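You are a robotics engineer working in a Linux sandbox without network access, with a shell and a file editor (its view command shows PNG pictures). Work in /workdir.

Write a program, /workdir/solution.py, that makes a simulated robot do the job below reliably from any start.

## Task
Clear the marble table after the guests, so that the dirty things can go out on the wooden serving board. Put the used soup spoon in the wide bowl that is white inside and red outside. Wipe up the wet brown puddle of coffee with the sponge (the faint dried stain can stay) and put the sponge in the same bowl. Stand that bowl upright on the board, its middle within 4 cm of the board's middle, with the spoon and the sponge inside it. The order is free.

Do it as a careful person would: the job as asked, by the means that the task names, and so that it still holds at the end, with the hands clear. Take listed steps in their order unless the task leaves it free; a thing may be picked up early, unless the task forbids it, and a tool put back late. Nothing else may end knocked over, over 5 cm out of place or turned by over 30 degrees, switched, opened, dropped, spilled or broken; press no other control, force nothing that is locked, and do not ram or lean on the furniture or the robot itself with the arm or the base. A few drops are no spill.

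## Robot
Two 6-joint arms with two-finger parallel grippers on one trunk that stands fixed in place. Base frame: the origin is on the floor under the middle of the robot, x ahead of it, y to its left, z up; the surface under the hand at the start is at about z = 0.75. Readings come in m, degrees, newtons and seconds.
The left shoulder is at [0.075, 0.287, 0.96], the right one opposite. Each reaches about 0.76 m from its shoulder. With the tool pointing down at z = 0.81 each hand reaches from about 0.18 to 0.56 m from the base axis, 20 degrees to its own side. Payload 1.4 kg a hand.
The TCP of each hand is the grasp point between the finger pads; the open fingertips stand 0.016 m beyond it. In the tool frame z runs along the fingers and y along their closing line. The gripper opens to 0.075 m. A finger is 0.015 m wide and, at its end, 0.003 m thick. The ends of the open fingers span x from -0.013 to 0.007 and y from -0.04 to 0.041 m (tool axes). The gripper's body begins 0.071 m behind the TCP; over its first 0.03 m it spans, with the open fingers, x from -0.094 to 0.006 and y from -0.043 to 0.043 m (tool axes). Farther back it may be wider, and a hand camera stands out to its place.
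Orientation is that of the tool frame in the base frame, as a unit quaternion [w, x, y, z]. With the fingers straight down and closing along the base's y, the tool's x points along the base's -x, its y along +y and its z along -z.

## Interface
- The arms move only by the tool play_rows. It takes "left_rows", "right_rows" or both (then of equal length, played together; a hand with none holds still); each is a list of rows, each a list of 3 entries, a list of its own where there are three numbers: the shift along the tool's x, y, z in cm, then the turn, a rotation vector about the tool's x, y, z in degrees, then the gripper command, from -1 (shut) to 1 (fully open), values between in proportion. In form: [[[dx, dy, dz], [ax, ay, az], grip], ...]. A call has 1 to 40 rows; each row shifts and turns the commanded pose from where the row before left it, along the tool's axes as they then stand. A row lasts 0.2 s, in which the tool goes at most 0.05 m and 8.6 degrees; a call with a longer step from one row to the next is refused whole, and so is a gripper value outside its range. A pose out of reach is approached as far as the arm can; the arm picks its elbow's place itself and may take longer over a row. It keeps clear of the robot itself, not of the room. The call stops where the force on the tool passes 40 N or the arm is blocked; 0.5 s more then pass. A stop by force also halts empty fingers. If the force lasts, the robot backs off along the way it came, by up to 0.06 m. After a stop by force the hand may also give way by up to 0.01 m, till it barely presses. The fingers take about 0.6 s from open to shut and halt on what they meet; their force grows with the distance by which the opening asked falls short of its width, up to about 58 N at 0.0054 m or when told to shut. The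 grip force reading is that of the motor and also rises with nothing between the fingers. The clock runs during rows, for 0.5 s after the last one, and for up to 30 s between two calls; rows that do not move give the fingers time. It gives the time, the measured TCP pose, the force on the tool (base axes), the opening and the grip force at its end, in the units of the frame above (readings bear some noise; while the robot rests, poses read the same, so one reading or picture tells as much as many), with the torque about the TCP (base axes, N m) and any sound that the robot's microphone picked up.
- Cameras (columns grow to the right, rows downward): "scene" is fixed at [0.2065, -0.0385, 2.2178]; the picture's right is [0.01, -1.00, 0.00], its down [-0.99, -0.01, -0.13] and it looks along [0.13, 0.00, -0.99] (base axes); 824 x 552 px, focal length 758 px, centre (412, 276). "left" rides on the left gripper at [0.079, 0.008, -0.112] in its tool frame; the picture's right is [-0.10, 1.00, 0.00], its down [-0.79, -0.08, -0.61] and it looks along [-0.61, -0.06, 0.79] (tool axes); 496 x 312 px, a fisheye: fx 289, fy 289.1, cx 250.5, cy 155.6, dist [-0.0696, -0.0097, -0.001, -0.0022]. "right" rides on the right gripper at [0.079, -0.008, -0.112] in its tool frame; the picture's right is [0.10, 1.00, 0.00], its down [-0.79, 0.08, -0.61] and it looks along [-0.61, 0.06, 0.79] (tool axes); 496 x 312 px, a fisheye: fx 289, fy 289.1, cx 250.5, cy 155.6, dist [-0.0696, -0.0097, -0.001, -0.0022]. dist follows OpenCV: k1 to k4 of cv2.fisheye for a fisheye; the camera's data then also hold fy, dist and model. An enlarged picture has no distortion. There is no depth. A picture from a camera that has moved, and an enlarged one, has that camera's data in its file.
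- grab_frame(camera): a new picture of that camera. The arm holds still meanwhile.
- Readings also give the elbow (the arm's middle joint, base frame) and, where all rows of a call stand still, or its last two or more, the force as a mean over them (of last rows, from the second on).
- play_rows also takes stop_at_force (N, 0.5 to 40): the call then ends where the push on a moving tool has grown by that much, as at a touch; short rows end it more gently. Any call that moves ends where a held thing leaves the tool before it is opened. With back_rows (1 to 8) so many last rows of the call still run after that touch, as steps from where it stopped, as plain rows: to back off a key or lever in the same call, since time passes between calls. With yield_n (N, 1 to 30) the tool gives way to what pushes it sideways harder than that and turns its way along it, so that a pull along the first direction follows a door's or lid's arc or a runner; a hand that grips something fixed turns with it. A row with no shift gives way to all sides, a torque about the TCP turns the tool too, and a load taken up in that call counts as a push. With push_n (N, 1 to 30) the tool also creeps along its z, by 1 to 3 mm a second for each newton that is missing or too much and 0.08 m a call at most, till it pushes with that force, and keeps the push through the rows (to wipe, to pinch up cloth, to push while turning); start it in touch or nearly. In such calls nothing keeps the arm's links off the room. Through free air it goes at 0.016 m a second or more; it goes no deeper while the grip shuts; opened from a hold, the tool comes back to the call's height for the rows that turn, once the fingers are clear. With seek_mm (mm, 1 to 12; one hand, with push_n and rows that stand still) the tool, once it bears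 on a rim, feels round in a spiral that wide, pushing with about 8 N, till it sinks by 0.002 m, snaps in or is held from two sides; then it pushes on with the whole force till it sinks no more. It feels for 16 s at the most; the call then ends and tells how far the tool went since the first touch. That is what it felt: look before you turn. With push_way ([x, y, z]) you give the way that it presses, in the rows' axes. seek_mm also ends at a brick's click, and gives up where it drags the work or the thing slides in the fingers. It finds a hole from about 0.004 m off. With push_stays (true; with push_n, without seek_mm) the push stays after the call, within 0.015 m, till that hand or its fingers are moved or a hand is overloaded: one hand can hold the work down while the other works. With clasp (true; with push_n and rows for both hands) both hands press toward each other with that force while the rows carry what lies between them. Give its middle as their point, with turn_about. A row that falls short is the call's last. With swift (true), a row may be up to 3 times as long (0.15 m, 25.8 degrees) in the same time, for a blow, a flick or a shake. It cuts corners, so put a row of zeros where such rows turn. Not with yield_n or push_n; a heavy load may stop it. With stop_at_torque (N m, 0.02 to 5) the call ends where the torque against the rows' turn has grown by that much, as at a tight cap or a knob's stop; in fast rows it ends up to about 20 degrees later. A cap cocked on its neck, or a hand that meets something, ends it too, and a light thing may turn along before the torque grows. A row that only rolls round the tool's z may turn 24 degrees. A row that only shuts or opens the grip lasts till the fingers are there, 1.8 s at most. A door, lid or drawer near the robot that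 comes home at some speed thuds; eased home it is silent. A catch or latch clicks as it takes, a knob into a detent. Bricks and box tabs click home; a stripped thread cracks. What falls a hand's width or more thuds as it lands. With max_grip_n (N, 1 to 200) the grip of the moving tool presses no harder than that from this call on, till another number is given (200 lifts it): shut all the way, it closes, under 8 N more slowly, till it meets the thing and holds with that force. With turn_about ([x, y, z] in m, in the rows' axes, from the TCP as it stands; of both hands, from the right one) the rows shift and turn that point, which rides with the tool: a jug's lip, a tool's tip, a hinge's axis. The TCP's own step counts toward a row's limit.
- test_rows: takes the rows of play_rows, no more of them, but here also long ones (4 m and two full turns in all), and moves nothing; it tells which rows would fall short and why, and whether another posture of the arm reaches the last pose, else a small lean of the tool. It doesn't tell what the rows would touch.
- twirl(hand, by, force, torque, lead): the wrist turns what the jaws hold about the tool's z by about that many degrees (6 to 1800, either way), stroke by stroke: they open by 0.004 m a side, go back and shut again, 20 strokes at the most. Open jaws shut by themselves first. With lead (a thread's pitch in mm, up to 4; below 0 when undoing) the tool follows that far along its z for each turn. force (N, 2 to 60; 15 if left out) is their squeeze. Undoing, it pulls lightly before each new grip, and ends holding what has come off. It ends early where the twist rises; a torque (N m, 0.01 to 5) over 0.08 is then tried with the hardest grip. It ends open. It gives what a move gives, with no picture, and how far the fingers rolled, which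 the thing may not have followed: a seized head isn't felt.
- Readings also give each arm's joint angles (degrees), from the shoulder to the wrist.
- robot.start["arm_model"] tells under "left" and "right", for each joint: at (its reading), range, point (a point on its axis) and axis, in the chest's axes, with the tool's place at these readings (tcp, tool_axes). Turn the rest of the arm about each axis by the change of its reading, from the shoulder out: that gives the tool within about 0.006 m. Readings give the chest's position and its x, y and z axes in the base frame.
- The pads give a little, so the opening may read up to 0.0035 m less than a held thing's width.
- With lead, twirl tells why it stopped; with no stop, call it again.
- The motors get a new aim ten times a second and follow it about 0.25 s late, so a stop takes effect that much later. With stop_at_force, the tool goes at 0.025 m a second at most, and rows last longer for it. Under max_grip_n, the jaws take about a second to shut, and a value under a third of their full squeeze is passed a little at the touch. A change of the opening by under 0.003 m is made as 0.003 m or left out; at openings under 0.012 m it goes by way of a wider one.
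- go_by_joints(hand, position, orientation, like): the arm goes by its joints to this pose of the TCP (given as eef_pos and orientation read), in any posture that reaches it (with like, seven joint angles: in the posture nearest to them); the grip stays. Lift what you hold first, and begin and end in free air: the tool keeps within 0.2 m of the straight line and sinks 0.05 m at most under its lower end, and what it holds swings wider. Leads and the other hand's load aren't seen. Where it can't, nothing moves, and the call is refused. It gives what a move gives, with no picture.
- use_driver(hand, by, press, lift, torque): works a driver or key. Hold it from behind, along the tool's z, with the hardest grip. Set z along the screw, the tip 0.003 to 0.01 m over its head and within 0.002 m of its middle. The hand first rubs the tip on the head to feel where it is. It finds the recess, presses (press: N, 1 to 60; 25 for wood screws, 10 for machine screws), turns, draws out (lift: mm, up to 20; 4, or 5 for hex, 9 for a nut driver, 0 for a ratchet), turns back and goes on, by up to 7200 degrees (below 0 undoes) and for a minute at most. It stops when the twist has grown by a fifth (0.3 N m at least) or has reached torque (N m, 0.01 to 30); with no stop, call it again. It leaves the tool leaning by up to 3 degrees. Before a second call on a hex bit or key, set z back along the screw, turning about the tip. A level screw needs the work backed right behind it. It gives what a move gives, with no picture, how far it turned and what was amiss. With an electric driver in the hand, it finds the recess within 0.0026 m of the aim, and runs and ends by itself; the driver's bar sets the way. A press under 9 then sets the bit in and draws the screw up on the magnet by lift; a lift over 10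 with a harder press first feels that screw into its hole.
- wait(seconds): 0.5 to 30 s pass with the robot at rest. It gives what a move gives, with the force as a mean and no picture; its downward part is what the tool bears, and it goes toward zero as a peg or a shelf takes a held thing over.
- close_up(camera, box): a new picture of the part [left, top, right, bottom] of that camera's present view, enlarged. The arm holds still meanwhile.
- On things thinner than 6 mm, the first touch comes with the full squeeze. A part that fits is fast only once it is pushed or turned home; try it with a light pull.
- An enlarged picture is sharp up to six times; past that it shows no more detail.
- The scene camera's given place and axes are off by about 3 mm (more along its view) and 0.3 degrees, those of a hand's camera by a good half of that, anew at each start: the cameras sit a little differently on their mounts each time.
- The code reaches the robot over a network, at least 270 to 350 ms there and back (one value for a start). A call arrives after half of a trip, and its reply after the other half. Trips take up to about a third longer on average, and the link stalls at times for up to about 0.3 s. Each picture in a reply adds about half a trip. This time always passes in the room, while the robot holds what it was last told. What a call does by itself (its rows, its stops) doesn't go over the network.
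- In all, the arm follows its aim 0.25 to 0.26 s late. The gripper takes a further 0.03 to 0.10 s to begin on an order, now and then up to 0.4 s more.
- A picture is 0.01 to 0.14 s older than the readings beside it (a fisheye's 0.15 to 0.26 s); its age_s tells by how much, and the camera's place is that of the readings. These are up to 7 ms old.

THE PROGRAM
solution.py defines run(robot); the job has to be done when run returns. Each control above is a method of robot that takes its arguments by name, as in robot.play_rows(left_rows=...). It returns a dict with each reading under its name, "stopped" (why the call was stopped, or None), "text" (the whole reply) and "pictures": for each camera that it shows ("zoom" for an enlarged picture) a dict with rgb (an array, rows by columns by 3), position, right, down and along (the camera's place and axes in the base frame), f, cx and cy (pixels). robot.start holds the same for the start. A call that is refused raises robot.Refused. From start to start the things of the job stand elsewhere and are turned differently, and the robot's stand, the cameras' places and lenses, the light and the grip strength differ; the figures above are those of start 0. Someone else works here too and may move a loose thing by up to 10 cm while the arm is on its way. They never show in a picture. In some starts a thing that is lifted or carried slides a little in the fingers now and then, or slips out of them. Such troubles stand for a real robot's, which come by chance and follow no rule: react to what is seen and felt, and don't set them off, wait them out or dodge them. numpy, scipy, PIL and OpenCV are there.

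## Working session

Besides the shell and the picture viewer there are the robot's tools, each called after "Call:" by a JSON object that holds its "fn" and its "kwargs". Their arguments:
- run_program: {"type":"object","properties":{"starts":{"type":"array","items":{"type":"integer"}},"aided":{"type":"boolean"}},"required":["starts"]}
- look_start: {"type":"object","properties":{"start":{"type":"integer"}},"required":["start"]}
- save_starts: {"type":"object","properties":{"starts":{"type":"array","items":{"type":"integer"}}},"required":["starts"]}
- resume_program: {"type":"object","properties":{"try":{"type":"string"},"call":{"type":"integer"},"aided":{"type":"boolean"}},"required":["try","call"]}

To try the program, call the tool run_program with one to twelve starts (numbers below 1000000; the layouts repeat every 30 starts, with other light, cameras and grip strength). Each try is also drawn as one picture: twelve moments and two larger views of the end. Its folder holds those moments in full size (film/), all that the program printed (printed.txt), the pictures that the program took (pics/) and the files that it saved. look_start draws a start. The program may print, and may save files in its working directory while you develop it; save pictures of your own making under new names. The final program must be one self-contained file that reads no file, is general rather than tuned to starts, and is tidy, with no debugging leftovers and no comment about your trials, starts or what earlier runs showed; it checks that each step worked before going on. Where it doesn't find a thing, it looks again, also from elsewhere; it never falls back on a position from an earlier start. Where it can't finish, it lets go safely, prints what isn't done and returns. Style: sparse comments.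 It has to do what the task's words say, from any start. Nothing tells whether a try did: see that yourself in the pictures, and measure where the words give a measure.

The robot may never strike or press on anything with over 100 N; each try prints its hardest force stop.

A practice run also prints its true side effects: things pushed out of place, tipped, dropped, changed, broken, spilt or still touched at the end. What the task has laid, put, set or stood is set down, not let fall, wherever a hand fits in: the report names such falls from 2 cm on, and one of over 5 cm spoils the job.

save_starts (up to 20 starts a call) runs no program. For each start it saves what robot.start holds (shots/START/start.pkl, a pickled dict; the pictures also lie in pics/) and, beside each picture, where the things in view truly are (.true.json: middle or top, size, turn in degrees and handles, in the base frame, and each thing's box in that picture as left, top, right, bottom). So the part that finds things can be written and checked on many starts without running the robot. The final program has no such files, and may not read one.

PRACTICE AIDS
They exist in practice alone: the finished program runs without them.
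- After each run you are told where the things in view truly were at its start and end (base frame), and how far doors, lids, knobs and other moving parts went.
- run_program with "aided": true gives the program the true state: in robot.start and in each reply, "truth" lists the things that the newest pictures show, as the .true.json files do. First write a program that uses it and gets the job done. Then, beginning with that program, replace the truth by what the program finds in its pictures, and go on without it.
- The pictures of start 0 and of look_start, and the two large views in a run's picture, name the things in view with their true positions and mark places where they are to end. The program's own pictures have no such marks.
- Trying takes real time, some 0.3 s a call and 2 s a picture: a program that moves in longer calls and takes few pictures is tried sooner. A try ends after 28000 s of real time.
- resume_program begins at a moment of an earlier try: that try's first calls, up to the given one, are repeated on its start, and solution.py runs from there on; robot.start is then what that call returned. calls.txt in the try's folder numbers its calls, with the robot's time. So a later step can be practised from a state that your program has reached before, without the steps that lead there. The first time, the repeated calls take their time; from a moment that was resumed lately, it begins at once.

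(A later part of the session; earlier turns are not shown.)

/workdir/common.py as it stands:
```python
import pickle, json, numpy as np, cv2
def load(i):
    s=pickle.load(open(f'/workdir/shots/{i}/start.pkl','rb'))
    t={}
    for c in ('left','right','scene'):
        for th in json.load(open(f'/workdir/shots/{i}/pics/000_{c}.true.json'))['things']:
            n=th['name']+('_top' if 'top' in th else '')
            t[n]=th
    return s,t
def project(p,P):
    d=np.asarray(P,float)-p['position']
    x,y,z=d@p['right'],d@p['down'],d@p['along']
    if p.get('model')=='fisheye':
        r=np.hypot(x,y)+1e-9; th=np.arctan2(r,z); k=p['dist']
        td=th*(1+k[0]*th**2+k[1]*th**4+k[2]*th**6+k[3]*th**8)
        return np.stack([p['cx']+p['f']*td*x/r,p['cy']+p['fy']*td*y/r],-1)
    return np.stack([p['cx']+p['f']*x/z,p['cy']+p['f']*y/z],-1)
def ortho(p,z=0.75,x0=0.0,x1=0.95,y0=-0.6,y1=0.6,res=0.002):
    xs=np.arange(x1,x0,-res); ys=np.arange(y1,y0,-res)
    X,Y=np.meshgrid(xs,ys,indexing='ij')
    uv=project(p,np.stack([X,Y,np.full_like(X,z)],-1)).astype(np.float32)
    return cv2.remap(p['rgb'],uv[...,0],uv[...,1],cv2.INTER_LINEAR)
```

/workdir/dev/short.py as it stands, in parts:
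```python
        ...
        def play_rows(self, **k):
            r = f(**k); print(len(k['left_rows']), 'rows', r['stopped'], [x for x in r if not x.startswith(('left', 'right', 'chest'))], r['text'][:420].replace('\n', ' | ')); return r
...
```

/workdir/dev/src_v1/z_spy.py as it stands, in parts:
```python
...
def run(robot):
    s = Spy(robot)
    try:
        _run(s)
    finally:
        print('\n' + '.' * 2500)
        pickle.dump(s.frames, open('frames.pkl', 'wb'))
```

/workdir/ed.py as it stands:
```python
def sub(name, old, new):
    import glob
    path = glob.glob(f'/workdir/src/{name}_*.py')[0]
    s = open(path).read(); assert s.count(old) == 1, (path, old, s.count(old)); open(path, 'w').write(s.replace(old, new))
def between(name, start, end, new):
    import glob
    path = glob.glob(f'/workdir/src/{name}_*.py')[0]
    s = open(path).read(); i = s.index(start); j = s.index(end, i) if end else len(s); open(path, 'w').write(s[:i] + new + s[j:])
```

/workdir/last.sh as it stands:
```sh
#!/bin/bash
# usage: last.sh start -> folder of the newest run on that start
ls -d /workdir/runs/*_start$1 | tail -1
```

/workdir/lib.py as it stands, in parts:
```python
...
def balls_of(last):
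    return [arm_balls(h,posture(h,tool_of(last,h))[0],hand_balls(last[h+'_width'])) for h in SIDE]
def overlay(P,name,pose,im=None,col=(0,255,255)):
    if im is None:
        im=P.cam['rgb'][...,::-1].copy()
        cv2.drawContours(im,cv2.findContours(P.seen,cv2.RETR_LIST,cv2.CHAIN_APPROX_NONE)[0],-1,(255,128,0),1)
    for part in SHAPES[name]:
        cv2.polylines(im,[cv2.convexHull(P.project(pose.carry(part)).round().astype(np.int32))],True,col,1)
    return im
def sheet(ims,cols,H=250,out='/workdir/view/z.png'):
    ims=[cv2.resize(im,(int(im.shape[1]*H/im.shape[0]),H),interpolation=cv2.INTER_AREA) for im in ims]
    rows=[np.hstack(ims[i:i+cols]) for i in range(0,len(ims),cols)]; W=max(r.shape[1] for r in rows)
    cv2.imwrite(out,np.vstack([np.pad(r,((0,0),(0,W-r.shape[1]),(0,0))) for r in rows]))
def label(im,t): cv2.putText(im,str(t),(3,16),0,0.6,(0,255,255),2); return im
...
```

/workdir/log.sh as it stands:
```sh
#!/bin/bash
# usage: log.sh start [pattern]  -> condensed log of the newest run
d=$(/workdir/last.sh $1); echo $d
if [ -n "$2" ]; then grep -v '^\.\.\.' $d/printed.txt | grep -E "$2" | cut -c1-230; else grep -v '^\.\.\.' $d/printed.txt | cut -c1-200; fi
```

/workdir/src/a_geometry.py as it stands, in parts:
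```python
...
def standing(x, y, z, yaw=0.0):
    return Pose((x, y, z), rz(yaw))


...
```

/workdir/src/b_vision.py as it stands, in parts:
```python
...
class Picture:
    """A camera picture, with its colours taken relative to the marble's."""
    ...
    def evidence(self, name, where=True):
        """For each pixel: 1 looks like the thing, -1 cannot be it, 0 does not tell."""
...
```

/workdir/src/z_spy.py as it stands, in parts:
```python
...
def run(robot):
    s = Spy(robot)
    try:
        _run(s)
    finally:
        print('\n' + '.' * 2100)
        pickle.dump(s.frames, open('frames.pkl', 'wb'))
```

Call:
{"fn": "run_program", "kwargs": {"starts": [12,2,3,4,5,6,8,11,13,14,15,17], "aided": true}}

```text
start 12: the program ran to its end; ended at 402 s after 212 calls; force stops 0; side effects: none; picture: runs/018_start12/film.png
truly, at the start (base frame, m): soup spoon middle [0.399, -0.092, 0.759], turned -64.0 degrees; noodle bowl middle [0.545, 0.028, 0.792], turned 44.0 degrees; sponge middle [0.476, 0.289, 0.766]; wooden serving board top [0.73, -0.114, 0.768], turned -125.0 degrees; wooden serving board middle [0.73, -0.114, 0.759], turned -125.0 degrees
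truly, at the end (base frame, m): soup spoon middle [0.708, -0.145, 0.83], turned 53.0 degrees; noodle bowl middle [0.733, -0.099, 0.81], turned 23.0 degrees; sponge middle [0.754, -0.084, 0.822]; wooden serving board top [0.73, -0.114, 0.768], turned -125.0 degrees
survey spoon[708 -145 830]t39y53 bowl[733 -99 810]t0y23 sponge[754 -84 822]top0.853
#211 pic zoom look_into_bowl
#212 pic zoom survey
== survey {'bowl': ('[728 -106 768]', 0), 'board': ('[723 -123 750]', 55), 'spoon': ('[700 -155 826]', 60), 'sponge': ('[750 -88 813]', 125)} in {'spoon', 'sponge'} coffee None sponge 
   bowl:1.35 board:0.69 bowl:1.31 handle:0.58 sponge:1.00 edge:0.99 
All done.

.....................................................................................................................................................................................................................................................................................................................................................................................................................................................................................................................................................................................................................................................................................................................................................................................................................................................................................................................................................................................................................................................................................................................................................................................................................................................................................................................................................................................................................................................................................................................................................................................................................................................................................................................................................................................................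...............................................................................................................................................................................................................................................................................................................................................................................

start 2: the program ran to its end; ended at 302 s after 165 calls; force stops 0; side effects: none; picture: runs/018_start2/film.png
truly, at the start (base frame, m): soup spoon middle [0.313, -0.025, 0.759], turned -12.0 degrees; noodle bowl middle [0.555, 0.019, 0.792], turned 87.0 degrees; sponge middle [0.63, 0.207, 0.766]; wooden serving board top [0.528, -0.264, 0.768], turned -1.0 degrees; wooden serving board middle [0.528, -0.264, 0.759], turned -1.0 degrees
truly, at the end (base frame, m): soup spoon middle [0.592, -0.249, 0.835], turned 179.0 degrees; noodle bowl middle [0.526, -0.253, 0.81], turned 58.0 degrees; sponge middle [0.516, -0.249, 0.824]; wooden serving board middle [0.528, -0.264, 0.759], turned -1.0 degrees
0 g0 
#163 pic scene survey spoon[592 -249 835]t46y179 sponge[516 -249 824]top0.84
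#164 pic zoom look_into_bowl
#165 pic zoom survey
== survey {'bowl': ('[536 -254 768]', 0), 'board': ('[532 -266 750]', 0), 'spoon': ('[592 -250 826]', -176), 'sponge': ('[528 -247 813]', 61)} in {'sponge', 'spoon'} coffee None sponge 
   bowl:1.33 board:0.77 bowl:1.39 handle:0.33 sponge:1.00 edge:1.00 
All done.

....................................................................................................................................................................................................................................................................................................................................................................................................................................................................................................................................................................................................................................................................................................................................................................................................................................................................................................................................................................................................................................................................................................................................................................................................................................................................................................................................................................................................................................................................................................................................................................................................................................................................................................................................................................................................................................................................................................................................................................................................................................................................................................................................................................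................

start 3: the program ran to its end; ended at 238 s after 142 calls; force stops 0; side effects: none; picture: runs/018_start3/film.png
truly, at the start (base frame, m): soup spoon middle [0.36, 0.072, 0.759], turned 55.0 degrees; noodle bowl middle [0.579, 0.045, 0.792], turned -2.0 degrees; sponge middle [0.582, 0.217, 0.766]; wooden serving board top [0.417, -0.249, 0.768], turned 18.0 degrees; wooden serving board middle [0.417, -0.249, 0.759], turned 18.0 degrees
truly, at the end (base frame, m): soup spoon middle [0.429, -0.31, 0.834], turned 115.0 degrees; noodle bowl middle [0.411, -0.249, 0.81], turned -38.0 degrees; sponge middle [0.411, -0.241, 0.824]; wooden serving board top [0.417, -0.249, 0.768], turned 18.0 degrees; wooden serving board middle [0.417, -0.249, 0.759], turned 18.0 degrees
g0 
#140 pic scene survey spoon[429 -310 834]t42y115 sponge[411 -241 824]top0.845
#141 pic zoom look_into_bowl
#142 pic zoom survey
== survey {'bowl': ('[408 -250 768]', 0), 'board': ('[406 -254 750]', 21), 'spoon': ('[424 -304 826]', 106), 'sponge': ('[410 -238 813]', 166)} in {'spoon', 'sponge'} coffee None sponge 
   bowl:1.33 board:1.00 bowl:1.36 handle:0.28 sponge:1.00 edge:0.97 
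All done.

....................................................................................................................................................................................................................................................................................................................................................................................................................................................................................................................................................................................................................................................................................................................................................................................................................................................................................................................................................................................................................................................................................................................................................................................................................................................................................................................................................................................................................................................................................................................................................................................................................................................................................................................................................................................................................................................................................................................................................................................................................................................................................................................................................................................

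start 4: the program ran to its end; ended at 294 s after 164 calls; force stops 0; side effects: none; picture: runs/018_start4/film.png
truly, at the start (base frame, m): soup spoon middle [0.292, 0.008, 0.759], turned -93.0 degrees; noodle bowl middle [0.613, -0.009, 0.792], turned 179.0 degrees; sponge middle [0.653, 0.259, 0.766]; wooden serving board top [0.522, -0.304, 0.768], turned 19.0 degrees; wooden serving board middle [0.522, -0.304, 0.759], turned 19.0 degrees
truly, at the end (base frame, m): soup spoon middle [0.593, -0.299, 0.834], turned -176.0 degrees; noodle bowl middle [0.53, -0.297, 0.81], turned 155.0 degrees; sponge middle [0.525, -0.282, 0.823]; wooden serving board middle [0.522, -0.304, 0.759], turned 19.0 degrees
42 
#162 pic scene survey spoon[593 -299 834]t42y-176 sponge[525 -282 823]top0.851
#163 pic zoom look_into_bowl
#164 pic zoom survey
== survey {'bowl': ('[526 -292 768]', 0), 'board': ('[512 -302 750]', 20), 'spoon': ('[582 -292 826]', 180), 'sponge': ('[520 -280 813]', 60)} in {'spoon', 'sponge'} coffee None sponge 
   bowl:1.37 board:0.76 bowl:1.31 handle:0.31 sponge:0.99 edge:1.00 
All done.

..............................................................................................................................................................................................................................................................................................................................................................................................................................................................................................................................................................................................................................................................................................................................................................................................................................................................................................................................................................................................................................................................................................................................................................................................................................................................................................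......................................................................................................................................................................................................................................................................................................................................................................................................................................................................................................................................................................................................................................................................................................................................................................................................................................................................................

start 5: the program ran to its end; ended at 244 s after 136 calls; force stops 0; side effects: none; picture: runs/018_start5/film.png
truly, at the start (base frame, m): soup spoon middle [0.333, 0.076, 0.759], turned 97.0 degrees; noodle bowl middle [0.654, 0.026, 0.792], turned 149.0 degrees; sponge middle [0.636, 0.245, 0.766]; wooden serving board top [0.551, -0.219, 0.768], turned 8.0 degrees; wooden serving board middle [0.551, -0.219, 0.759], turned 8.0 degrees
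truly, at the end (base frame, m): soup spoon middle [0.52, -0.164, 0.829], turned -78.0 degrees; noodle bowl middle [0.544, -0.206, 0.81], turned 138.0 degrees; sponge middle [0.557, -0.216, 0.827]; wooden serving board top [0.551, -0.219, 0.768], turned 8.0 degrees
2 g0 
#134 pic scene survey spoon[520 -164 829]t38y-78 sponge[557 -216 827]top0.846
#135 pic zoom look_into_bowl
#136 pic zoom survey
== survey {'bowl': ('[544 -204 768]', 0), 'board': ('[546 -215 750]', 7), 'spoon': ('[519 -153 826]', -64), 'sponge': ('[555 -212 813]', 60)} in {'spoon', 'sponge'} coffee None sponge 
   bowl:1.32 board:0.78 bowl:1.36 handle:0.28 sponge:1.00 edge:1.00 
All done.

.....................................................................................................................................................................................................................................................................................................................................................................................................................................................................................................................................................................................................................................................................................................................................................................................................................................................................................................................................................................................................................................................................................................................................................................................................................................................................................................................................................................................................................................................................................................................................................................................................................................................................................................................................................................................................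...............................................................................................................................................................................................................................................................................................................................................................................

start 6: the program ran to its end; ended at 357 s after 192 calls; force stops 0; side effects: none; picture: runs/018_start6/film.png
truly, at the start (base frame, m): soup spoon middle [0.339, -0.037, 0.759], turned -57.0 degrees; noodle bowl middle [0.499, 0.083, 0.792], turned -46.0 degrees; sponge middle [0.525, 0.309, 0.766]; wooden serving board top [0.624, -0.173, 0.768], turned 43.0 degrees; wooden serving board middle [0.624, -0.173, 0.759], turned 43.0 degrees
truly, at the end (base frame, m): soup spoon middle [0.644, -0.222, 0.831], turned 119.0 degrees; noodle bowl middle [0.619, -0.172, 0.81], turned -75.0 degrees; sponge middle [0.622, -0.158, 0.826]
[0.2 0.1 0.0] F[3 -3 3] w0.0 g0 
#190 pic scene survey sponge[622 -158 826]top0.845
#191 pic zoom look_into_bowl
#192 pic zoom survey
== survey {'bowl': ('[620 -168 768]', 0), 'board': ('[620 -177 750]', 46), 'spoon': ('[646 -218 826]', 118), 'sponge': ('[622 -153 813]', 0)} in {'sponge', 'spoon'} coffee None sponge 
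   bowl:1.36 board:0.55 bowl:1.32 handle:0.34 sponge:1.00 edge:0.98 
All done.

....................................................................................................................................................................................................................................................................................................................................................................................................................................................................................................................................................................................................................................................................................................................................................................................................................................................................................................................................................................................................................................................................................................................................................................................................................................................................................................................................................................................................................................................................................................................................................................................................................................................................................................................................................................................................................................................................................................................................................................................................................................................................................................................................................................................

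start 8: the program ran to its end; ended at 393 s after 208 calls; force stops 0; side effects: none; picture: runs/018_start8/film.png
truly, at the start (base frame, m): soup spoon middle [0.398, 0.005, 0.759], turned -89.0 degrees; noodle bowl middle [0.576, -0.019, 0.792], turned 88.0 degrees; sponge middle [0.618, 0.199, 0.766]; wooden serving board top [0.52, -0.247, 0.768], turned 171.0 degrees; wooden serving board middle [0.52, -0.247, 0.759], turned 171.0 degrees
truly, at the end (base frame, m): soup spoon middle [0.398, 0.005, 0.759], turned -89.0 degrees; noodle bowl middle [0.517, -0.248, 0.81], turned 75.0 degrees; sponge middle [0.519, -0.248, 0.816]
vey bowl[517 -248 810]t0y75 sponge[519 -248 816]top0.834
#207 pic zoom look_into_bowl
#208 pic zoom survey
== survey {'bowl': ('[522 -248 768]', 0), 'board': ('[519 -246 750]', 171), 'sponge': ('[522 -244 813]', -2), 'spoon': ('[403 6 750]', -89)} in {'sponge'} coffee None sponge 
   bowl:1.36 board:0.94 bowl:1.39 handle:0.02 sponge:1.00 edge:0.98 spoon:0.88 
Not done: put the spoon in the bowl

..........................................................................................................................................................................................................................................................................................................................................................................................................................................................................................................................................................................................................................................................................................................................................................................................................................................................................................................................................................................................................................................................................................................................................................................................................................................................................................................................................................................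..........................................................................................................................................................................................................................................................................................................................................................................................................................................................................................................................................................................................................................................................................................................................................................................................................

start 11: the program ran to its end; ended at 247 s after 136 calls; force stops 0; side effects: none; picture: runs/018_start11/film.png
truly, at the start (base frame, m): soup spoon middle [0.331, 0.029, 0.759], turned 127.0 degrees; noodle bowl middle [0.586, 0.029, 0.792], turned 41.0 degrees; sponge middle [0.606, 0.338, 0.766]; wooden serving board top [0.522, -0.252, 0.768], turned 169.0 degrees; wooden serving board middle [0.522, -0.252, 0.759], turned 169.0 degrees
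truly, at the end (base frame, m): soup spoon middle [0.577, -0.246, 0.832], turned -177.0 degrees; noodle bowl middle [0.52, -0.247, 0.81], turned 7.0 degrees; sponge middle [0.51, -0.24, 0.825]; wooden serving board top [0.522, -0.252, 0.768], turned 169.0 degrees; wooden serving board middle [0.522, -0.252, 0.759], turned 169.0 degrees
9 
#134 pic scene survey spoon[577 -246 832]t43y-177 sponge[510 -240 825]top0.842
#135 pic zoom look_into_bowl
#136 pic zoom survey
== survey {'bowl': ('[522 -250 768]', 0), 'board': ('[521 -258 750]', 170), 'spoon': ('[578 -250 826]', 180), 'sponge': ('[515 -241 813]', 66)} in {'sponge', 'spoon'} coffee None sponge 
   bowl:1.33 board:0.91 bowl:1.28 handle:0.25 sponge:1.00 edge:0.95 
All done.

............................................................................................................................................................................................................................................................................................................................................................................................................................................................................................................................................................................................................................................................................................................................................................................................................................................................................................................................................................................................................................................................................................................................................................................................................................................................................................................................................................................................................................................................................................................................................................................................................................................................................................................................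........................................................................................................................................................................................................................................................................................................................................................................................................................................................

start 13: the program ran to its end; ended at 290 s after 147 calls; force stops 0; side effects: none; picture: runs/018_start13/film.png
truly, at the start (base frame, m): soup spoon middle [0.381, 0.059, 0.759], turned 165.0 degrees; noodle bowl middle [0.602, -0.002, 0.792], turned -7.0 degrees; sponge middle [0.597, 0.299, 0.766]; wooden serving board top [0.448, -0.256, 0.768], turned -172.0 degrees; wooden serving board middle [0.448, -0.256, 0.759], turned -172.0 degrees
truly, at the end (base frame, m): soup spoon middle [0.451, 0.014, 0.759], turned 164.0 degrees; noodle bowl middle [0.456, -0.246, 0.81], turned -15.0 degrees; sponge middle [0.457, -0.246, 0.816]; wooden serving board top [0.448, -0.256, 0.768], turned -172.0 degrees; wooden serving board middle [0.448, -0.256, 0.759], turned -172.0 degrees
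457 -246 816]top0.833
#146 pic zoom look_into_bowl
#147 pic zoom survey
== survey {'bowl': ('[460 -246 768]', 0), 'board': ('[446 -255 750]', 7), 'sponge': ('[465 -242 813]', 91), 'spoon': ('[454 15 750]', 165)} in {'sponge'} coffee None sponge 
   bowl:1.38 board:0.91 bowl:1.32 handle:0.03 sponge:1.00 edge:0.96 spoon:0.77 
-- plan_spoon ease -0.45 right 0.2s
Not done: put the spoon in the bowl

.................................................................................................................................................................................................................................................................................................................................................................................................................................................................................................................................................................................................................................................................................................................................................................................................................................................................................................................................................................................................................................................................................................................................................................................................................................................................................................................................................................................................................................................................................................................................................................................................................................................................................................................................................................................................................................................................................................................................................................................................................................................................................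...................................................................................................

start 14: the program ran to its end; ended at 286 s after 155 calls; force stops 0; side effects: sponge was let fall 5 cm into its place; picture: runs/018_start14/film.png
truly, at the start (base frame, m): soup spoon middle [0.305, 0.029, 0.759], turned -87.0 degrees; noodle bowl middle [0.54, -0.07, 0.792], turned 180.0 degrees; sponge middle [0.553, 0.216, 0.766]; wooden serving board top [0.534, -0.349, 0.768], turned -17.0 degrees; wooden serving board middle [0.534, -0.349, 0.759], turned -17.0 degrees
truly, at the end (base frame, m): soup spoon middle [0.605, -0.327, 0.838], turned -164.0 degrees; noodle bowl middle [0.536, -0.35, 0.81], turned 156.0 degrees; sponge middle [0.543, -0.355, 0.818]; wooden serving board middle [0.534, -0.349, 0.759], turned -17.0 degrees

#153 pic scene survey spoon[605 -327 838]t47y-164 sponge[543 -355 818]top0.852
#154 pic zoom look_into_bowl
#155 pic zoom survey
== survey {'bowl': ('[540 -350 768]', 0), 'board': ('[535 -352 750]', 164), 'spoon': ('[594 -334 826]', -164), 'sponge': ('[548 -352 813]', 140)} in {'sponge', 'spoon'} coffee None sponge 
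   bowl:1.36 board:0.79 bowl:1.26 handle:0.55 sponge:1.00 edge:0.99 
All done.

....................................................................................................................................................................................................................................................................................................................................................................................................................................................................................................................................................................................................................................................................................................................................................................................................................................................................................................................................................................................................................................................................................................................................................................................................................................................................................................................................................................................................................................................................................................................................................................................................................................................................................................................................................................................................................................................................................................................................................................................................................................................................................................................................................................................

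start 15: the program ran to its end; ended at 280 s after 158 calls; force stops 0; side effects: none; picture: runs/018_start15/film.png
truly, at the start (base frame, m): soup spoon middle [0.357, 0.001, 0.759], turned 55.0 degrees; noodle bowl middle [0.665, 0.027, 0.792], turned 173.0 degrees; sponge middle [0.642, 0.261, 0.766]; wooden serving board top [0.556, -0.204, 0.768], turned 6.0 degrees; wooden serving board middle [0.556, -0.204, 0.759], turned 6.0 degrees
truly, at the end (base frame, m): soup spoon middle [0.527, -0.151, 0.83], turned -81.0 degrees; noodle bowl middle [0.549, -0.198, 0.81], turned 161.0 degrees; sponge middle [0.559, -0.207, 0.826]
0 g0 
#156 pic scene survey spoon[527 -151 830]t40y-81 sponge[559 -207 826]top0.844
#157 pic zoom look_into_bowl
#158 pic zoom survey
== survey {'bowl': ('[548 -198 768]', 0), 'board': ('[550 -204 750]', 5), 'spoon': ('[527 -146 826]', -68), 'sponge': ('[560 -206 813]', 55)} in {'sponge', 'spoon'} coffee None sponge 
   bowl:1.31 board:0.77 bowl:1.34 handle:0.38 sponge:1.00 edge:0.98 
All done.

..........................................................................................................................................................................................................................................................................................................................................................................................................................................................................................................................................................................................................................................................................................................................................................................................................................................................................................................................................................................................................................................................................................................................................................................................................................................................................................................................................................................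..........................................................................................................................................................................................................................................................................................................................................................................................................................................................................................................................................................................................................................................................................................................................................................................................................

start 17: the program ran to its end; ended at 291 s after 156 calls; force stops 0; side effects: none; picture: runs/018_start17/film.png
truly, at the start (base frame, m): soup spoon middle [0.328, 0.057, 0.759], turned 107.0 degrees; noodle bowl middle [0.583, 0.002, 0.792], turned 8.0 degrees; sponge middle [0.695, 0.217, 0.766]; wooden serving board top [0.395, -0.22, 0.768], turned -9.0 degrees; wooden serving board middle [0.395, -0.22, 0.759], turned -9.0 degrees
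truly, at the end (base frame, m): soup spoon middle [0.41, -0.271, 0.832], turned 115.0 degrees; noodle bowl middle [0.38, -0.219, 0.81], turned -21.0 degrees; sponge middle [0.367, -0.209, 0.826]; wooden serving board top [0.395, -0.22, 0.768], turned -9.0 degrees; wooden serving board middle [0.395, -0.22, 0.759], turned -9.0 degrees
g0 
#154 pic scene survey spoon[410 -271 832]t40y115 sponge[367 -209 826]top0.846
#155 pic zoom look_into_bowl
#156 pic zoom survey
== survey {'bowl': ('[384 -224 768]', 0), 'board': ('[390 -226 750]', 172), 'spoon': ('[412 -273 826]', 120), 'sponge': ('[371 -211 813]', 52)} in {'sponge', 'spoon'} coffee None sponge 
   bowl:1.33 board:0.65 bowl:1.33 handle:0.22 sponge:1.00 edge:1.00 
All done.

..............................................................................................................................................................................................................................................................................................................................................................................................................................................................................................................................................................................................................................................................................................................................................................................................................................................................................................................................................................................................................................................................................................................................................................................................................................................................................................................................................................................................................................................................................................................................................................................................................................................................................................................................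......................................................................................................................................................................................................................................................................................................................................................................................................................................................
```

```bash
cd /workdir; python3 - <<'EOF'
from ed import *
sub('z', "'.' * 2100", "'.' * 2500")
EOF
./log.sh 8 | awk '/plan_spoon/{f=1} f' | cut -c1-150 | head -36;  ./log.sh 13 'survey |plan_|not where|missed' | cut -c1-170; ./log.sh 14 | awk '/lower_into_bowl p/{n++} n>=4' | cut -c1-150 | head -40
```

```text
-- plan_spoon ease 0.56 right 0.2s
#38 82s r travel<approach p[403 26 847] err[-0 0 0] rot[-0.2 -0.1 0.1] F[-10 -11 -1] w49.9 g0 
#39 84s r line<approach p[402 26 818] err[-0 1 1] rot[0.0 -0.3 0.4] F[-7 -7 1] w49.9 g0 
#40 pic right sight
   found [402 -11 750] yaw -89 shift [-1 -17] sure 0.47
#41 86s r line<approach p[400 6 790] err[-1 -3 -5] rot[-0.8 0.5 -0.6] F[5 6 -1] w49.9 g0 
#42 pic right sight
   found [404 -3 750] yaw -90 shift [2 8] sure 0.40
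the spoon is not where it was
#43 88s r jaws<recover p[403 7 795] err[1 -1 0] rot[0.0 -0.2 0.3] F[1 2 -1] w75.0 g0 
#44 90s r recover<run p[404 7 877] err[2 -2 2] rot[0.1 -0.2 0.1] F[-0 0 -2] w75.0 g0 
#45 96s r travel<park p[199 -450 1002] err[-1 -0 2] rot[-0.4 0.3 -0.1] F[3 -3 2] w75.0 g0 
#46 pic scene survey
#47 pic zoom look_into_bowl
#48 pic zoom survey
== survey {'bowl': ('[522 -248 768]', 0), 'board': ('[519 -246 750]', 171), 'sponge': ('[623 200 750]', 14), 'spoon': ('[403 6 750]', -89)} in  coffee
   bowl:1.36 board:0.95 bowl:1.38 handle:0.01 sponge:0.00 edge:0.00 sponge:1.00 edge:0.95 spoon:0.88 
-- plan_spoon ease 0.56 right 0.2s
#49 104s r travel<approach p[404 28 846] err[2 3 -0] rot[0.2 -0.4 0.3] F[5 6 1] w49.9 g0 
#50 106s r line<approach p[403 26 819] err[0 1 2] rot[0.2 -0.4 0.3] F[-5 -6 0] w49.9 g0 
#51 pic right sight
   found [402 -11 750] yaw -89 shift [-1 -17] sure 0.47
#52 107s r line<approach p[399 6 788] err[-2 -2 -7] rot[-1.1 0.8 -0.2] F[5 6 -2] w49.9 g0 
#53 pic right sight
   found [404 -3 750] yaw -90 shift [3 9] sure 0.42
the spoon is not where it was
#54 110s r jaws<recover p[402 7 796] err[1 -1 1] rot[0.2 -0.2 -0.0] F[1 2 -1] w75.0 g0 
#55 112s r recover<run p[402 6 877] err[1 -2 2] rot[0.2 -0.2 -0.0] F[1 1 -2] w75.0 g0 
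#56 117s r travel<park p[199 -451 1003] err[-1 -1 3] rot[-0.4 0.4 0.0] F[2 -4 3] w75.0 g0 
#57 pic scene survey
#58 pic zoom look_into_bowl
#59 pic zoom survey
== survey {'bowl': ('[522 -248 768]', 0), 'board': ('[519 -246 750]', 171), 'sponge': ('[624 200 750]', 13), 'spoon': ('[403 6 750]', -89)} in  coffee
   bowl:1.35 board:0.95 bowl:1.38 handle:0.02 sponge:0.00 edge:0.00 sponge:0.99 edge:0.96 spoon:0.88 
-- plan_spoon ease 0.56 right 0.2s
#60 126s r travel<approach p[402 26 849] err[-0 0 2] rot[0.2 -0.4 0.1] F[-2 -3 0] w49.9 g0 
/workdir/runs/018_start13
#3 pic scene survey spoon[381 59 759]t0y165 bowl[602 -2 792]t0y-7 sponge[597 299 766]top0.782 board[448 -256 759]t0y-172
== survey {'bowl': ('[606 -2 750]', 0), 'board': ('[449 -255 750]', 7), 'sponge': ('[601 300 750]', 61), 'spoon': ('[383 60 750]', 165)} in  coffee 6153 sponge 
-- plan_bowl ease 0.98 right 0.2s
#27 pic scene survey bowl[456 -246 810]t0y-15
== survey {'bowl': ('[460 -246 768]', 0), 'board': ('[446 -255 750]', 7), 'sponge': ('[601 301 750]', 61), 'spoon': ('[383 60 750]', 165)} in  coffee 6155 sponge 
-- plan_spoon ease 0.30 right 0.3s
#44 pic scene survey spoon[392 50 759]t17y155
== survey {'bowl': ('[460 -246 768]', 0), 'board': ('[446 -255 750]', 7), 'sponge': ('[601 300 750]', 61), 'spoon': ('[394 51 750]', 154)} in  coffee 6157 sponge 
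-- plan_spoon ease 0.89 right 0.4s
#60 pic scene survey spoon[391 45 759]t0y164
== survey {'bowl': ('[460 -246 768]', 0), 'board': ('[446 -254 750]', 7), 'sponge': ('[601 300 750]', 62), 'spoon': ('[396 45 750]', 165)} in  coffee 6155 sponge 
-- plan_spoon ease 0.29 right 0.3s
the spoon is not where it was
#69 pic scene survey spoon[451 14 759]t2y164
== survey {'bowl': ('[460 -246 768]', 0), 'board': ('[446 -254 750]', 7), 'sponge': ('[601 301 750]', 61), 'spoon': ('[455 14 750]', 165)} in  coffee 6148 sponge 
-- plan_spoon ease -0.45 right 0.2s
#109 pic scene survey sponge[298 118 766]top0.782
== survey {'bowl': ('[460 -246 768]', 0), 'board': ('[446 -255 750]', 7), 'sponge': ('[303 117 750]', 136), 'spoon': ('[455 14 750]', 165)} in  coffee None sponge 
-- plan_spoon ease -0.45 right 0.2s
#145 pic scene survey sponge[457 -246 816]top0.833
== survey {'bowl': ('[460 -246 768]', 0), 'board': ('[446 -255 750]', 7), 'sponge': ('[465 -242 813]', 91), 'spoon': ('[454 15 750]', 165)} in {'sponge'} coffee None spon
-- plan_spoon ease -0.45 right 0.2s
#130 248s r travel<lower_into_bowl p[522 -352 938] err[-1 -4 3] rot[-0.4 -0.3 -0.7] F[-5 0 -1] w38.3 g7 
#131 250s r line<lower_into_bowl p[523 -352 921] err[0 -5 5] rot[-0.8 -0.3 -0.9] F[-0 0 2] w38.3 g7 
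#132 pic scene bowl_is_gone sponge[527 -356 904]top0.923
   found [538 -352 768] yaw 0 shift [-2 -2] sure 0.73
#133 pic right sight
   found [542 -350 776] yaw 0 shift [2 0] sure 0.29
#134 253s r line<lower_into_bowl p[526 -351 899] err[-1 -2 0] rot[-0.2 0.2 0.1] F[0 1 3] w38.3 g7 
#135 pic right sight sponge[530 -354 882]top0.9
   found [539 -355 768] yaw 0 shift [-5 -3] sure 0.32
#136 256s r line<set_down p[523 -351 881] err[-1 2 -3] rot[0.4 0.2 0.4] F[-6 1 0] w38.3 g7 
#137 257s r line<touch_down p[524 -351 874] err[0 1 2] rot[0.3 -0.3 0.3] F[-0 0 2] w38.3 g7 
#138 258s r line<touch_down p[525 -352 869] err[1 1 3] rot[0.3 -0.3 0.3] F[-0 1 2] w38.3 g7 
#139 260s r line<touch_down p[525 -353 862] err[1 -0 2] rot[0.3 -0.4 0.1] F[0 0 2] w38.3 g7 
#140 261s r line<touch_down p[524 -353 856] err[0 -1 2] rot[0.3 -0.4 0.1] F[0 0 2] w38.3 g8 
#141 262s r line<touch_down p[524 -353 850] err[0 -0 2] rot[0.3 -0.4 0.1] F[0 -0 2] w38.3 g7 
#142 263s r line<touch_down p[524 -353 844] err[0 -1 2] rot[0.2 -0.3 0.2] F[2 0 2] w38.3 g7 
#143 265s r line<touch_down p[524 -353 838] err[1 -0 2] rot[0.3 -0.5 0.1] F[0 -0 3] w38.3 g7 
#144 266s r line<touch_down p[526 -353 834] err[2 -1 4] rot[0.3 -0.9 0.1] F[2 -0 1] w38.3 g7 
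#145 267s r line<touch_down p[526 -354 829] err[2 -1 5] rot[0.3 -1.1 0.2] F[-4 0 3] w38.5 g8 
#146 269s r line<touch_down p[528 -354 826] err[4 -1 8] rot[0.2 -1.3 0.1] F[-2 0 4] w38.5 g8 
#147 270s r line<touch_down p[528 -354 822] err[4 -1 10] rot[0.2 -1.5 0.2] F[-3 0 4] w38.5 g8 
#148 271s r line<set_down p[528 -353 826] err[4 -1 4] rot[0.3 -1.1 0.2] F[-2 -0 -1] w38.5 g7 
#149 273s r jaws<let_go p[528 -354 828] err[4 -1 6] rot[0.2 -1.2 0.2] F[0 0 -1] w75.1 g0 
#150 275s r line<set_down p[523 -354 910] err[-0 -1 -2] rot[0.3 0.2 0.1] F[-1 0 -3] w75.1 g0 
#151 281s r jaws<set_down p[524 -354 914] err[-0 -1 2] rot[0.3 -0.2 0.2] F[2 -1 -2] w1.1 g0 
#152 284s r travel<park p[198 -450 1002] err[-2 -0 2] rot[-0.7 -0.5 -0.2] F[0 2 -1] w1.1 g0 
#153 pic scene survey spoon[605 -327 838]t47y-164 sponge[543 -355 818]top0.852
#154 pic zoom look_into_bowl
#155 pic zoom survey
== survey {'bowl': ('[540 -350 768]', 0), 'board': ('[535 -352 750]', 164), 'spoon': ('[594 -334 826]', -164), 'sponge': ('[548 -352 813]', 140)} in {
   bowl:1.36 board:0.79 bowl:1.26 handle:0.55 sponge:1.00 edge:0.99 
All done.
```

```bash
cd /workdir && ./log.sh 13 | awk '/plan_spoon/{f=1} f' | cut -c1-150 | head -52; ./log.sh 14 | sed -n '/#11[5-9]/,/#130/p' | cut -c1-150; python3 - <<'EOF'
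from lib import *
def fr(run,n): return {f['n']:f for f in pickle.load(open(f'runs/{run}/frames.pkl','rb'))}[n]
ims=[]
for n,pose in ((40,standing(.402,-.011,.75,np.radians(-89))),(42,standing(.404,-.003,.75,np.radians(-90)))):
    f=fr('018_start8',n); P=Picture(f['cam'],balls_of(f['last'])); ims.append(label(overlay(P,'spoon',pose),n))
    ims.append(cv2.cvtColor((127+127*P.evidence('spoon')).astype(np.uint8),cv2.COLOR_GRAY2BGR))
for n in (133,135,154): ims.append(label(fr('018_start14',n)['cam']['rgb'][...,::-1].copy(),n))
sheet(ims,4,250)
EOF
```

```text
-- plan_spoon ease 0.30 right 0.3s
#30 66s r travel<approach p[403 55 848] err[1 1 1] rot[0.1 -0.5 0.2] F[-6 -8 -0] w50.0 g0 
#31 67s r line<approach p[403 56 818] err[0 1 1] rot[-0.0 -0.3 0.3] F[0 -0 1] w50.0 g0 
#32 pic right sight
   found [380 56 750] yaw 164 shift [-3 -4] sure 0.76
#33 69s r line<approach p[398 49 794] err[-1 -1 -1] rot[-0.1 -0.2 0.0] F[-1 -1 1] w50.0 g0 
#34 pic right sight
   found [379 56 750] yaw 164 shift [-0 0] sure 0.64
#35 72s r line<touch_down p[398 50 770] err[0 -0 1] rot[-0.0 -0.3 0.0] F[0 -0 2] w50.0 g0 
#36 73s r line<touch_down p[399 50 765] err[0 -0 2] rot[-0.0 -0.3 0.0] F[1 0 2] w50.0 g0 
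#37 74s r line<touch_down p[399 50 765] err[0 -0 8] rot[-0.0 -0.3 -0.1] F[-1 -1 6] w50.0 g0 
#38 75s r line<put_spoon p[400 52 770] err[1 2 6] rot[-0.0 -0.2 -0.2] F[-4 -5 0] w50.0 g0 
#39 78s r jaws<close_on p[401 53 770] err[3 3 7] rot[0.5 -0.5 -0.3] F[-2 -3 0] w7.7 g45 
#40 80s r line<put_spoon p[398 49 797] err[0 -1 -1] rot[-0.4 0.2 -0.3] F[1 1 -2] w7.7 g46 
#41 82s r travel<lower_into_bowl p[409 25 817] err[0 0 0] rot[0.0 0.0 0.0] F[-1 -1 -0] w0.0 g45 the right arm fell short (stopped in row 4 (right hand
the right arm fell short (stopped in row 4 (right hand): the held thing left the tool; the commanded pose is now the measured one)
#42 84s r recover<run p[408 21 895] err[-1 -0 -2] rot[-0.4 0.4 -0.1] F[-5 -4 -3] w0.0 g46 
#43 92s r travel<park p[198 -449 1001] err[-2 1 1] rot[-0.1 0.3 -0.2] F[3 -2 1] w0.0 g46 
#44 pic scene survey spoon[392 50 759]t17y155
#45 pic zoom look_into_bowl
#46 pic zoom survey
== survey {'bowl': ('[460 -246 768]', 0), 'board': ('[446 -255 750]', 7), 'sponge': ('[601 300 750]', 61), 'spoon': ('[394 51 750]', 154)} in  coffee 
   bowl:1.35 board:0.92 bowl:1.31 handle:0.02 sponge:0.00 edge:0.00 sponge:1.00 edge:0.99 spoon:0.80 
-- plan_spoon ease 0.89 right 0.4s
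#47 103s r travel<approach p[430 35 849] err[0 2 2] rot[0.2 -0.5 -0.2] F[-3 -4 -0] w50.0 g0 
#48 104s r line<approach p[428 34 818] err[-1 0 1] rot[-0.1 -0.4 0.2] F[1 1 2] w50.0 g0 
#49 pic right sight
   found [391 48 750] yaw 152 shift [-3 -3] sure 0.68
#50 106s r line<approach p[425 28 794] err[-1 -0 -1] rot[-0.3 0.2 0.1] F[-3 -2 0] w50.0 g0 
#51 pic right sight
   found [391 47 750] yaw 151 shift [1 -0] sure 0.48
#52 109s r line<touch_down p[427 29 771] err[1 1 2] rot[0.1 -0.1 -0.2] F[0 1 1] w50.0 g0 
#53 110s r line<touch_down p[427 28 765] err[1 1 2] rot[0.1 -0.1 -0.2] F[-2 -2 3] w50.0 g0 
#54 111s r line<touch_down p[427 28 765] err[1 1 8] rot[0.1 -0.1 -0.2] F[-2 0 5] w50.0 g0 
#55 112s r line<put_spoon p[428 28 766] err[2 0 2] rot[0.2 -0.2 -0.3] F[2 2 -1] w50.0 g0 
#56 116s r jaws<close_on p[428 28 766] err[2 0 2] rot[0.1 -0.1 -0.4] F[2 2 -0] w9.1 g25 
#57 117s r line<put_spoon p[427 26 797] err[0 0 0] rot[0.0 0.0 0.0] F[0 0 -3] w0.0 g25 the right arm fell short (stopped in row 4 (right hand): the he
the right arm fell short (stopped in row 4 (right hand): the held thing left the tool; the commanded pose is now the measured one)
#58 119s r recover<run p[426 26 873] err[-1 -1 -4] rot[-0.4 0.2 0.1] F[-1 -1 -2] w0.0 g24 
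#59 128s r travel<park p[199 -450 1000] err[-1 -0 -0] rot[-0.4 0.3 0.2] F[2 -1 1] w0.0 g24 
#60 pic scene survey spoon[391 45 759]t0y164
#61 pic zoom look_into_bowl
#62 pic zoom survey
== survey {'bowl': ('[460 -246 768]', 0), 'board': ('[446 -254 750]', 7), 'sponge': ('[601 300 750]', 62), 'spoon': ('[396 45 750]', 165)} in  coffee 
   bowl:1.35 board:0.93 bowl:1.30 handle:0.03 sponge:0.00 edge:0.00 sponge:1.00 edge:0.99 spoon:0.78 
-- plan_spoon ease 0.29 right 0.3s
#63 135s r travel<approach p[415 40 847] err[1 0 -0] rot[-0.3 -0.3 -0.0] F[-8 -7 0] w50.4 g0 
#64 136s r line<approach p[414 40 814] err[-0 0 -3] rot[-0.7 -0.1 0.2] F[12 9 -0] w50.4 g0 
#65 pic right sight spoon[451 14 759]t1y164
   found [449 14 750] yaw 162 shift [53 -31] sure 0.84
the spoon is not where it was
#66 138s r jaws<recover p[413 38 815] err[-2 -1 -2] rot[-0.5 0.1 0.1] F[-5 -4 -1] w74.9 g0 
#115 214s l line<set_down p[329 36 858] err[1 -0 -0] rot[0.0 -0.3 -0.1] F[2 1 -2] w75.1 g0 
#116 220s l jaws<set_down p[330 36 861] err[2 -1 2] rot[-0.0 -0.5 -0.0] F[1 1 -1] w0.0 g0 
#117 224s l travel<park p[201 449 1000] err[1 -1 -0] rot[0.3 -0.0 0.3] F[3 1 2] w0.0 g0 
#118 pic scene survey sponge[337 41 766]top0.782
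#119 pic zoom look_into_bowl
#120 pic zoom survey
== survey {'bowl': ('[540 -350 768]', 0), 'board': ('[534 -351 750]', 164), 'spoon': ('[594 -334 826]', -164), 'sponge': ('[342 38 750]', 44)} in {'sp
   bowl:1.36 board:0.80 bowl:1.25 handle:0.46 sponge:0.00 edge:0.00 sponge:0.99 edge:0.99 
#121 231s r travel<approach p[341 29 874] err[5 -3 -1] rot[-0.9 -0.3 -0.6] F[0 -1 1] w75.1 g0 
#122 232s r line<approach p[339 28 845] err[3 -4 0] rot[-0.8 -0.4 -0.5] F[-1 -1 3] w75.1 g0 
#123 pic right sight
   found [339 63 750] yaw 41 shift [-3 25] sure 1.00
#124 234s r line<approach p[333 56 809] err[0 -2 -1] rot[-0.3 0.2 0.2] F[-3 -6 1] w75.1 g0 
#125 pic right sight
   found [335 59 750] yaw 42 shift [-4 -3] sure 0.99
#126 237s r line<touch_down p[330 55 775] err[1 1 9] rot[0.5 -0.0 0.4] F[-1 -2 8] w74.9 g0 
#127 238s r line<take_sponge p[327 51 781] err[-2 -2 -3] rot[-0.4 0.5 0.2] F[0 -0 -3] w75.1 g0 
#128 242s r jaws<close_on p[330 56 788] err[1 3 4] rot[0.6 -0.1 0.0] F[4 5 -3] w40.1 g7 
#129 244s r line<take_sponge p[328 53 816] err[-1 -0 -2] rot[0.1 0.3 0.3] F[-0 0 -3] w38.3 g7 
#130 248s r travel<lower_into_bowl p[522 -352 938] err[-1 -4 3] rot[-0.4 -0.3 -0.7] F[-5 0 -1] w38.3 g7 
```

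View /workdir/view/z.png

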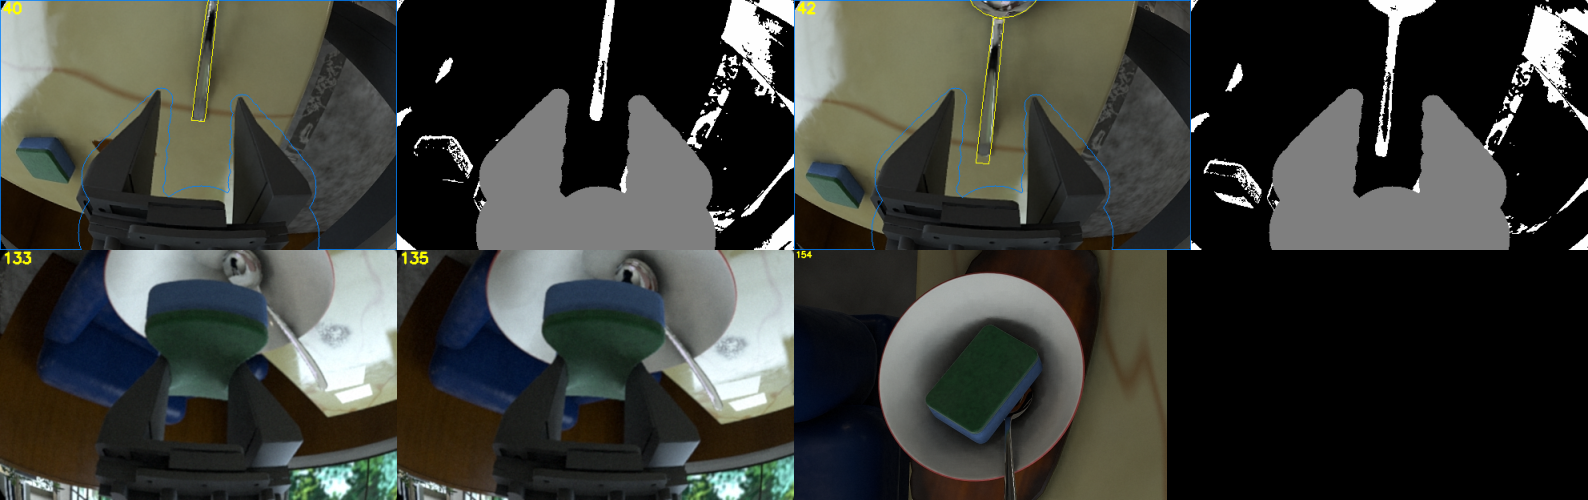

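```bash
cd /workdir && sed -n '146,153p' runs/018_start14/calls.txt | cut -c1-260; python3 - <<'EOF'
from common import *
for i in (14,12,0,9):
    s,t=load(i); k=np.array(t['sponge']['corners']); print(i,sorted([np.linalg.norm(k[1]-k[0]),np.linalg.norm(k[2]-k[1])]),t['sponge']['top_z'])
EOF
cat > solution.py <<'EOF'
import numpy as np
from scipy.spatial.transform import Rotation
def run(robot):
    r = robot.start
    def show(tag):
        f = robot.grab_frame(camera='right')
        t = [t for t in f['truth'] if 'sponge' in t['name']]
        print(tag, r['right_eef_pos'], r['right_width'], [(x['centre'], x.get('top_z')) for x in t])
    show('start')
    w, x, y, z = r['right_orientation']; R = Rotation.from_quat([x, y, z, w]).as_matrix()
    for k in range(5):
        r = robot.play_rows(right_rows=[[(R.T @ [0, 0, 1.2]).tolist(), [0, 0, 0], 1.0]] * (1 if k < 2 else 2))
        show(k)
EOF
```

```text
146 268.6 s play_rows
147 269.9 s play_rows
148 270.9 s play_rows
149 272.6 s play_rows
150 275.1 s play_rows
151 280.6 s play_rows
152 283.5 s play_rows
153 283.8 s grab_frame
14 [np.float64(0.061749493925051684), np.float64(0.08982761268117946)] 0.782
12 [np.float64(0.06554387843269577), np.float64(0.0892860571421989)] 0.782
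0 [np.float64(0.062136945531623945), np.float64(0.09012213934433644)] 0.782
9 [np.float64(0.059413803110051726), np.float64(0.08982761268117948)] 0.782
```

Call:
{"fn": "resume_program", "kwargs": {"try": "runs/018_start14", "call": 149, "aided": true}}

```text
start 14: the program ran to its end; ended at 282 s after 11 calls; force stops 0; side effects: none; picture: runs/019_start14/film.png
truly, at the start (base frame, m): soup spoon middle [0.305, 0.029, 0.759], turned -87.0 degrees; noodle bowl middle [0.54, -0.07, 0.792], turned 180.0 degrees; sponge middle [0.553, 0.216, 0.766]; wooden serving board top [0.534, -0.349, 0.768], turned -17.0 degrees; wooden serving board middle [0.534, -0.349, 0.759], turned -17.0 degrees
truly, at the end (base frame, m): soup spoon middle [0.606, -0.327, 0.838], turned -164.0 degrees; noodle bowl middle [0.536, -0.35, 0.81], turned 156.0 degrees; sponge middle [0.541, -0.357, 0.817]; wooden serving board top [0.534, -0.349, 0.768], turned -17.0 degrees; wooden serving board middle [0.534, -0.349, 0.759], turned -17.0 degrees
start [0.5274, -0.3536, 0.8277] 0.0751 [([0.532, -0.355, 0.817], 0.838)]
0 [0.5231, -0.3532, 0.8316] 0.0751 [([0.532, -0.355, 0.817], 0.838)]
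1 [0.5241, -0.3534, 0.8463] 0.0751 [([0.532, -0.355, 0.819], 0.843)]
2 [0.5238, -0.3539, 0.8686] 0.0751 [([0.541, -0.357, 0.817], 0.848)]
3 [0.5246, -0.3539, 0.8925] 0.0751 [([0.541, -0.357, 0.817], 0.848)]
4 [0.5258, -0.3542, 0.9163] 0.0751 [([0.541, -0.357, 0.817], 0.848)]
```

```bash
cd /workdir && ls runs/019_start14/pics runs/018_start14/film | head -50; python3 - <<'EOF'
from lib import *
fs=sorted(glob.glob('runs/019_start14/pics/*right.png'))
sheet([label(cv2.imread(f),f[-13:]) for f in fs[-6:]],3,280)
EOF
```

```text
runs/018_start14/film:
00_0s.png
01_23s.png
02_38s.png
03_64s.png
04_84s.png
05_108s.png
06_122s.png
07_145s.png
08_184s.png
09_224s.png
10_250s.png
11_286s.png

runs/019_start14/pics:
182_right.json
182_right.png
184_right.json
184_right.png
186_right.json
186_right.png
188_right.json
188_right.png
190_right.json
190_right.png
192_right.json
192_right.png
```

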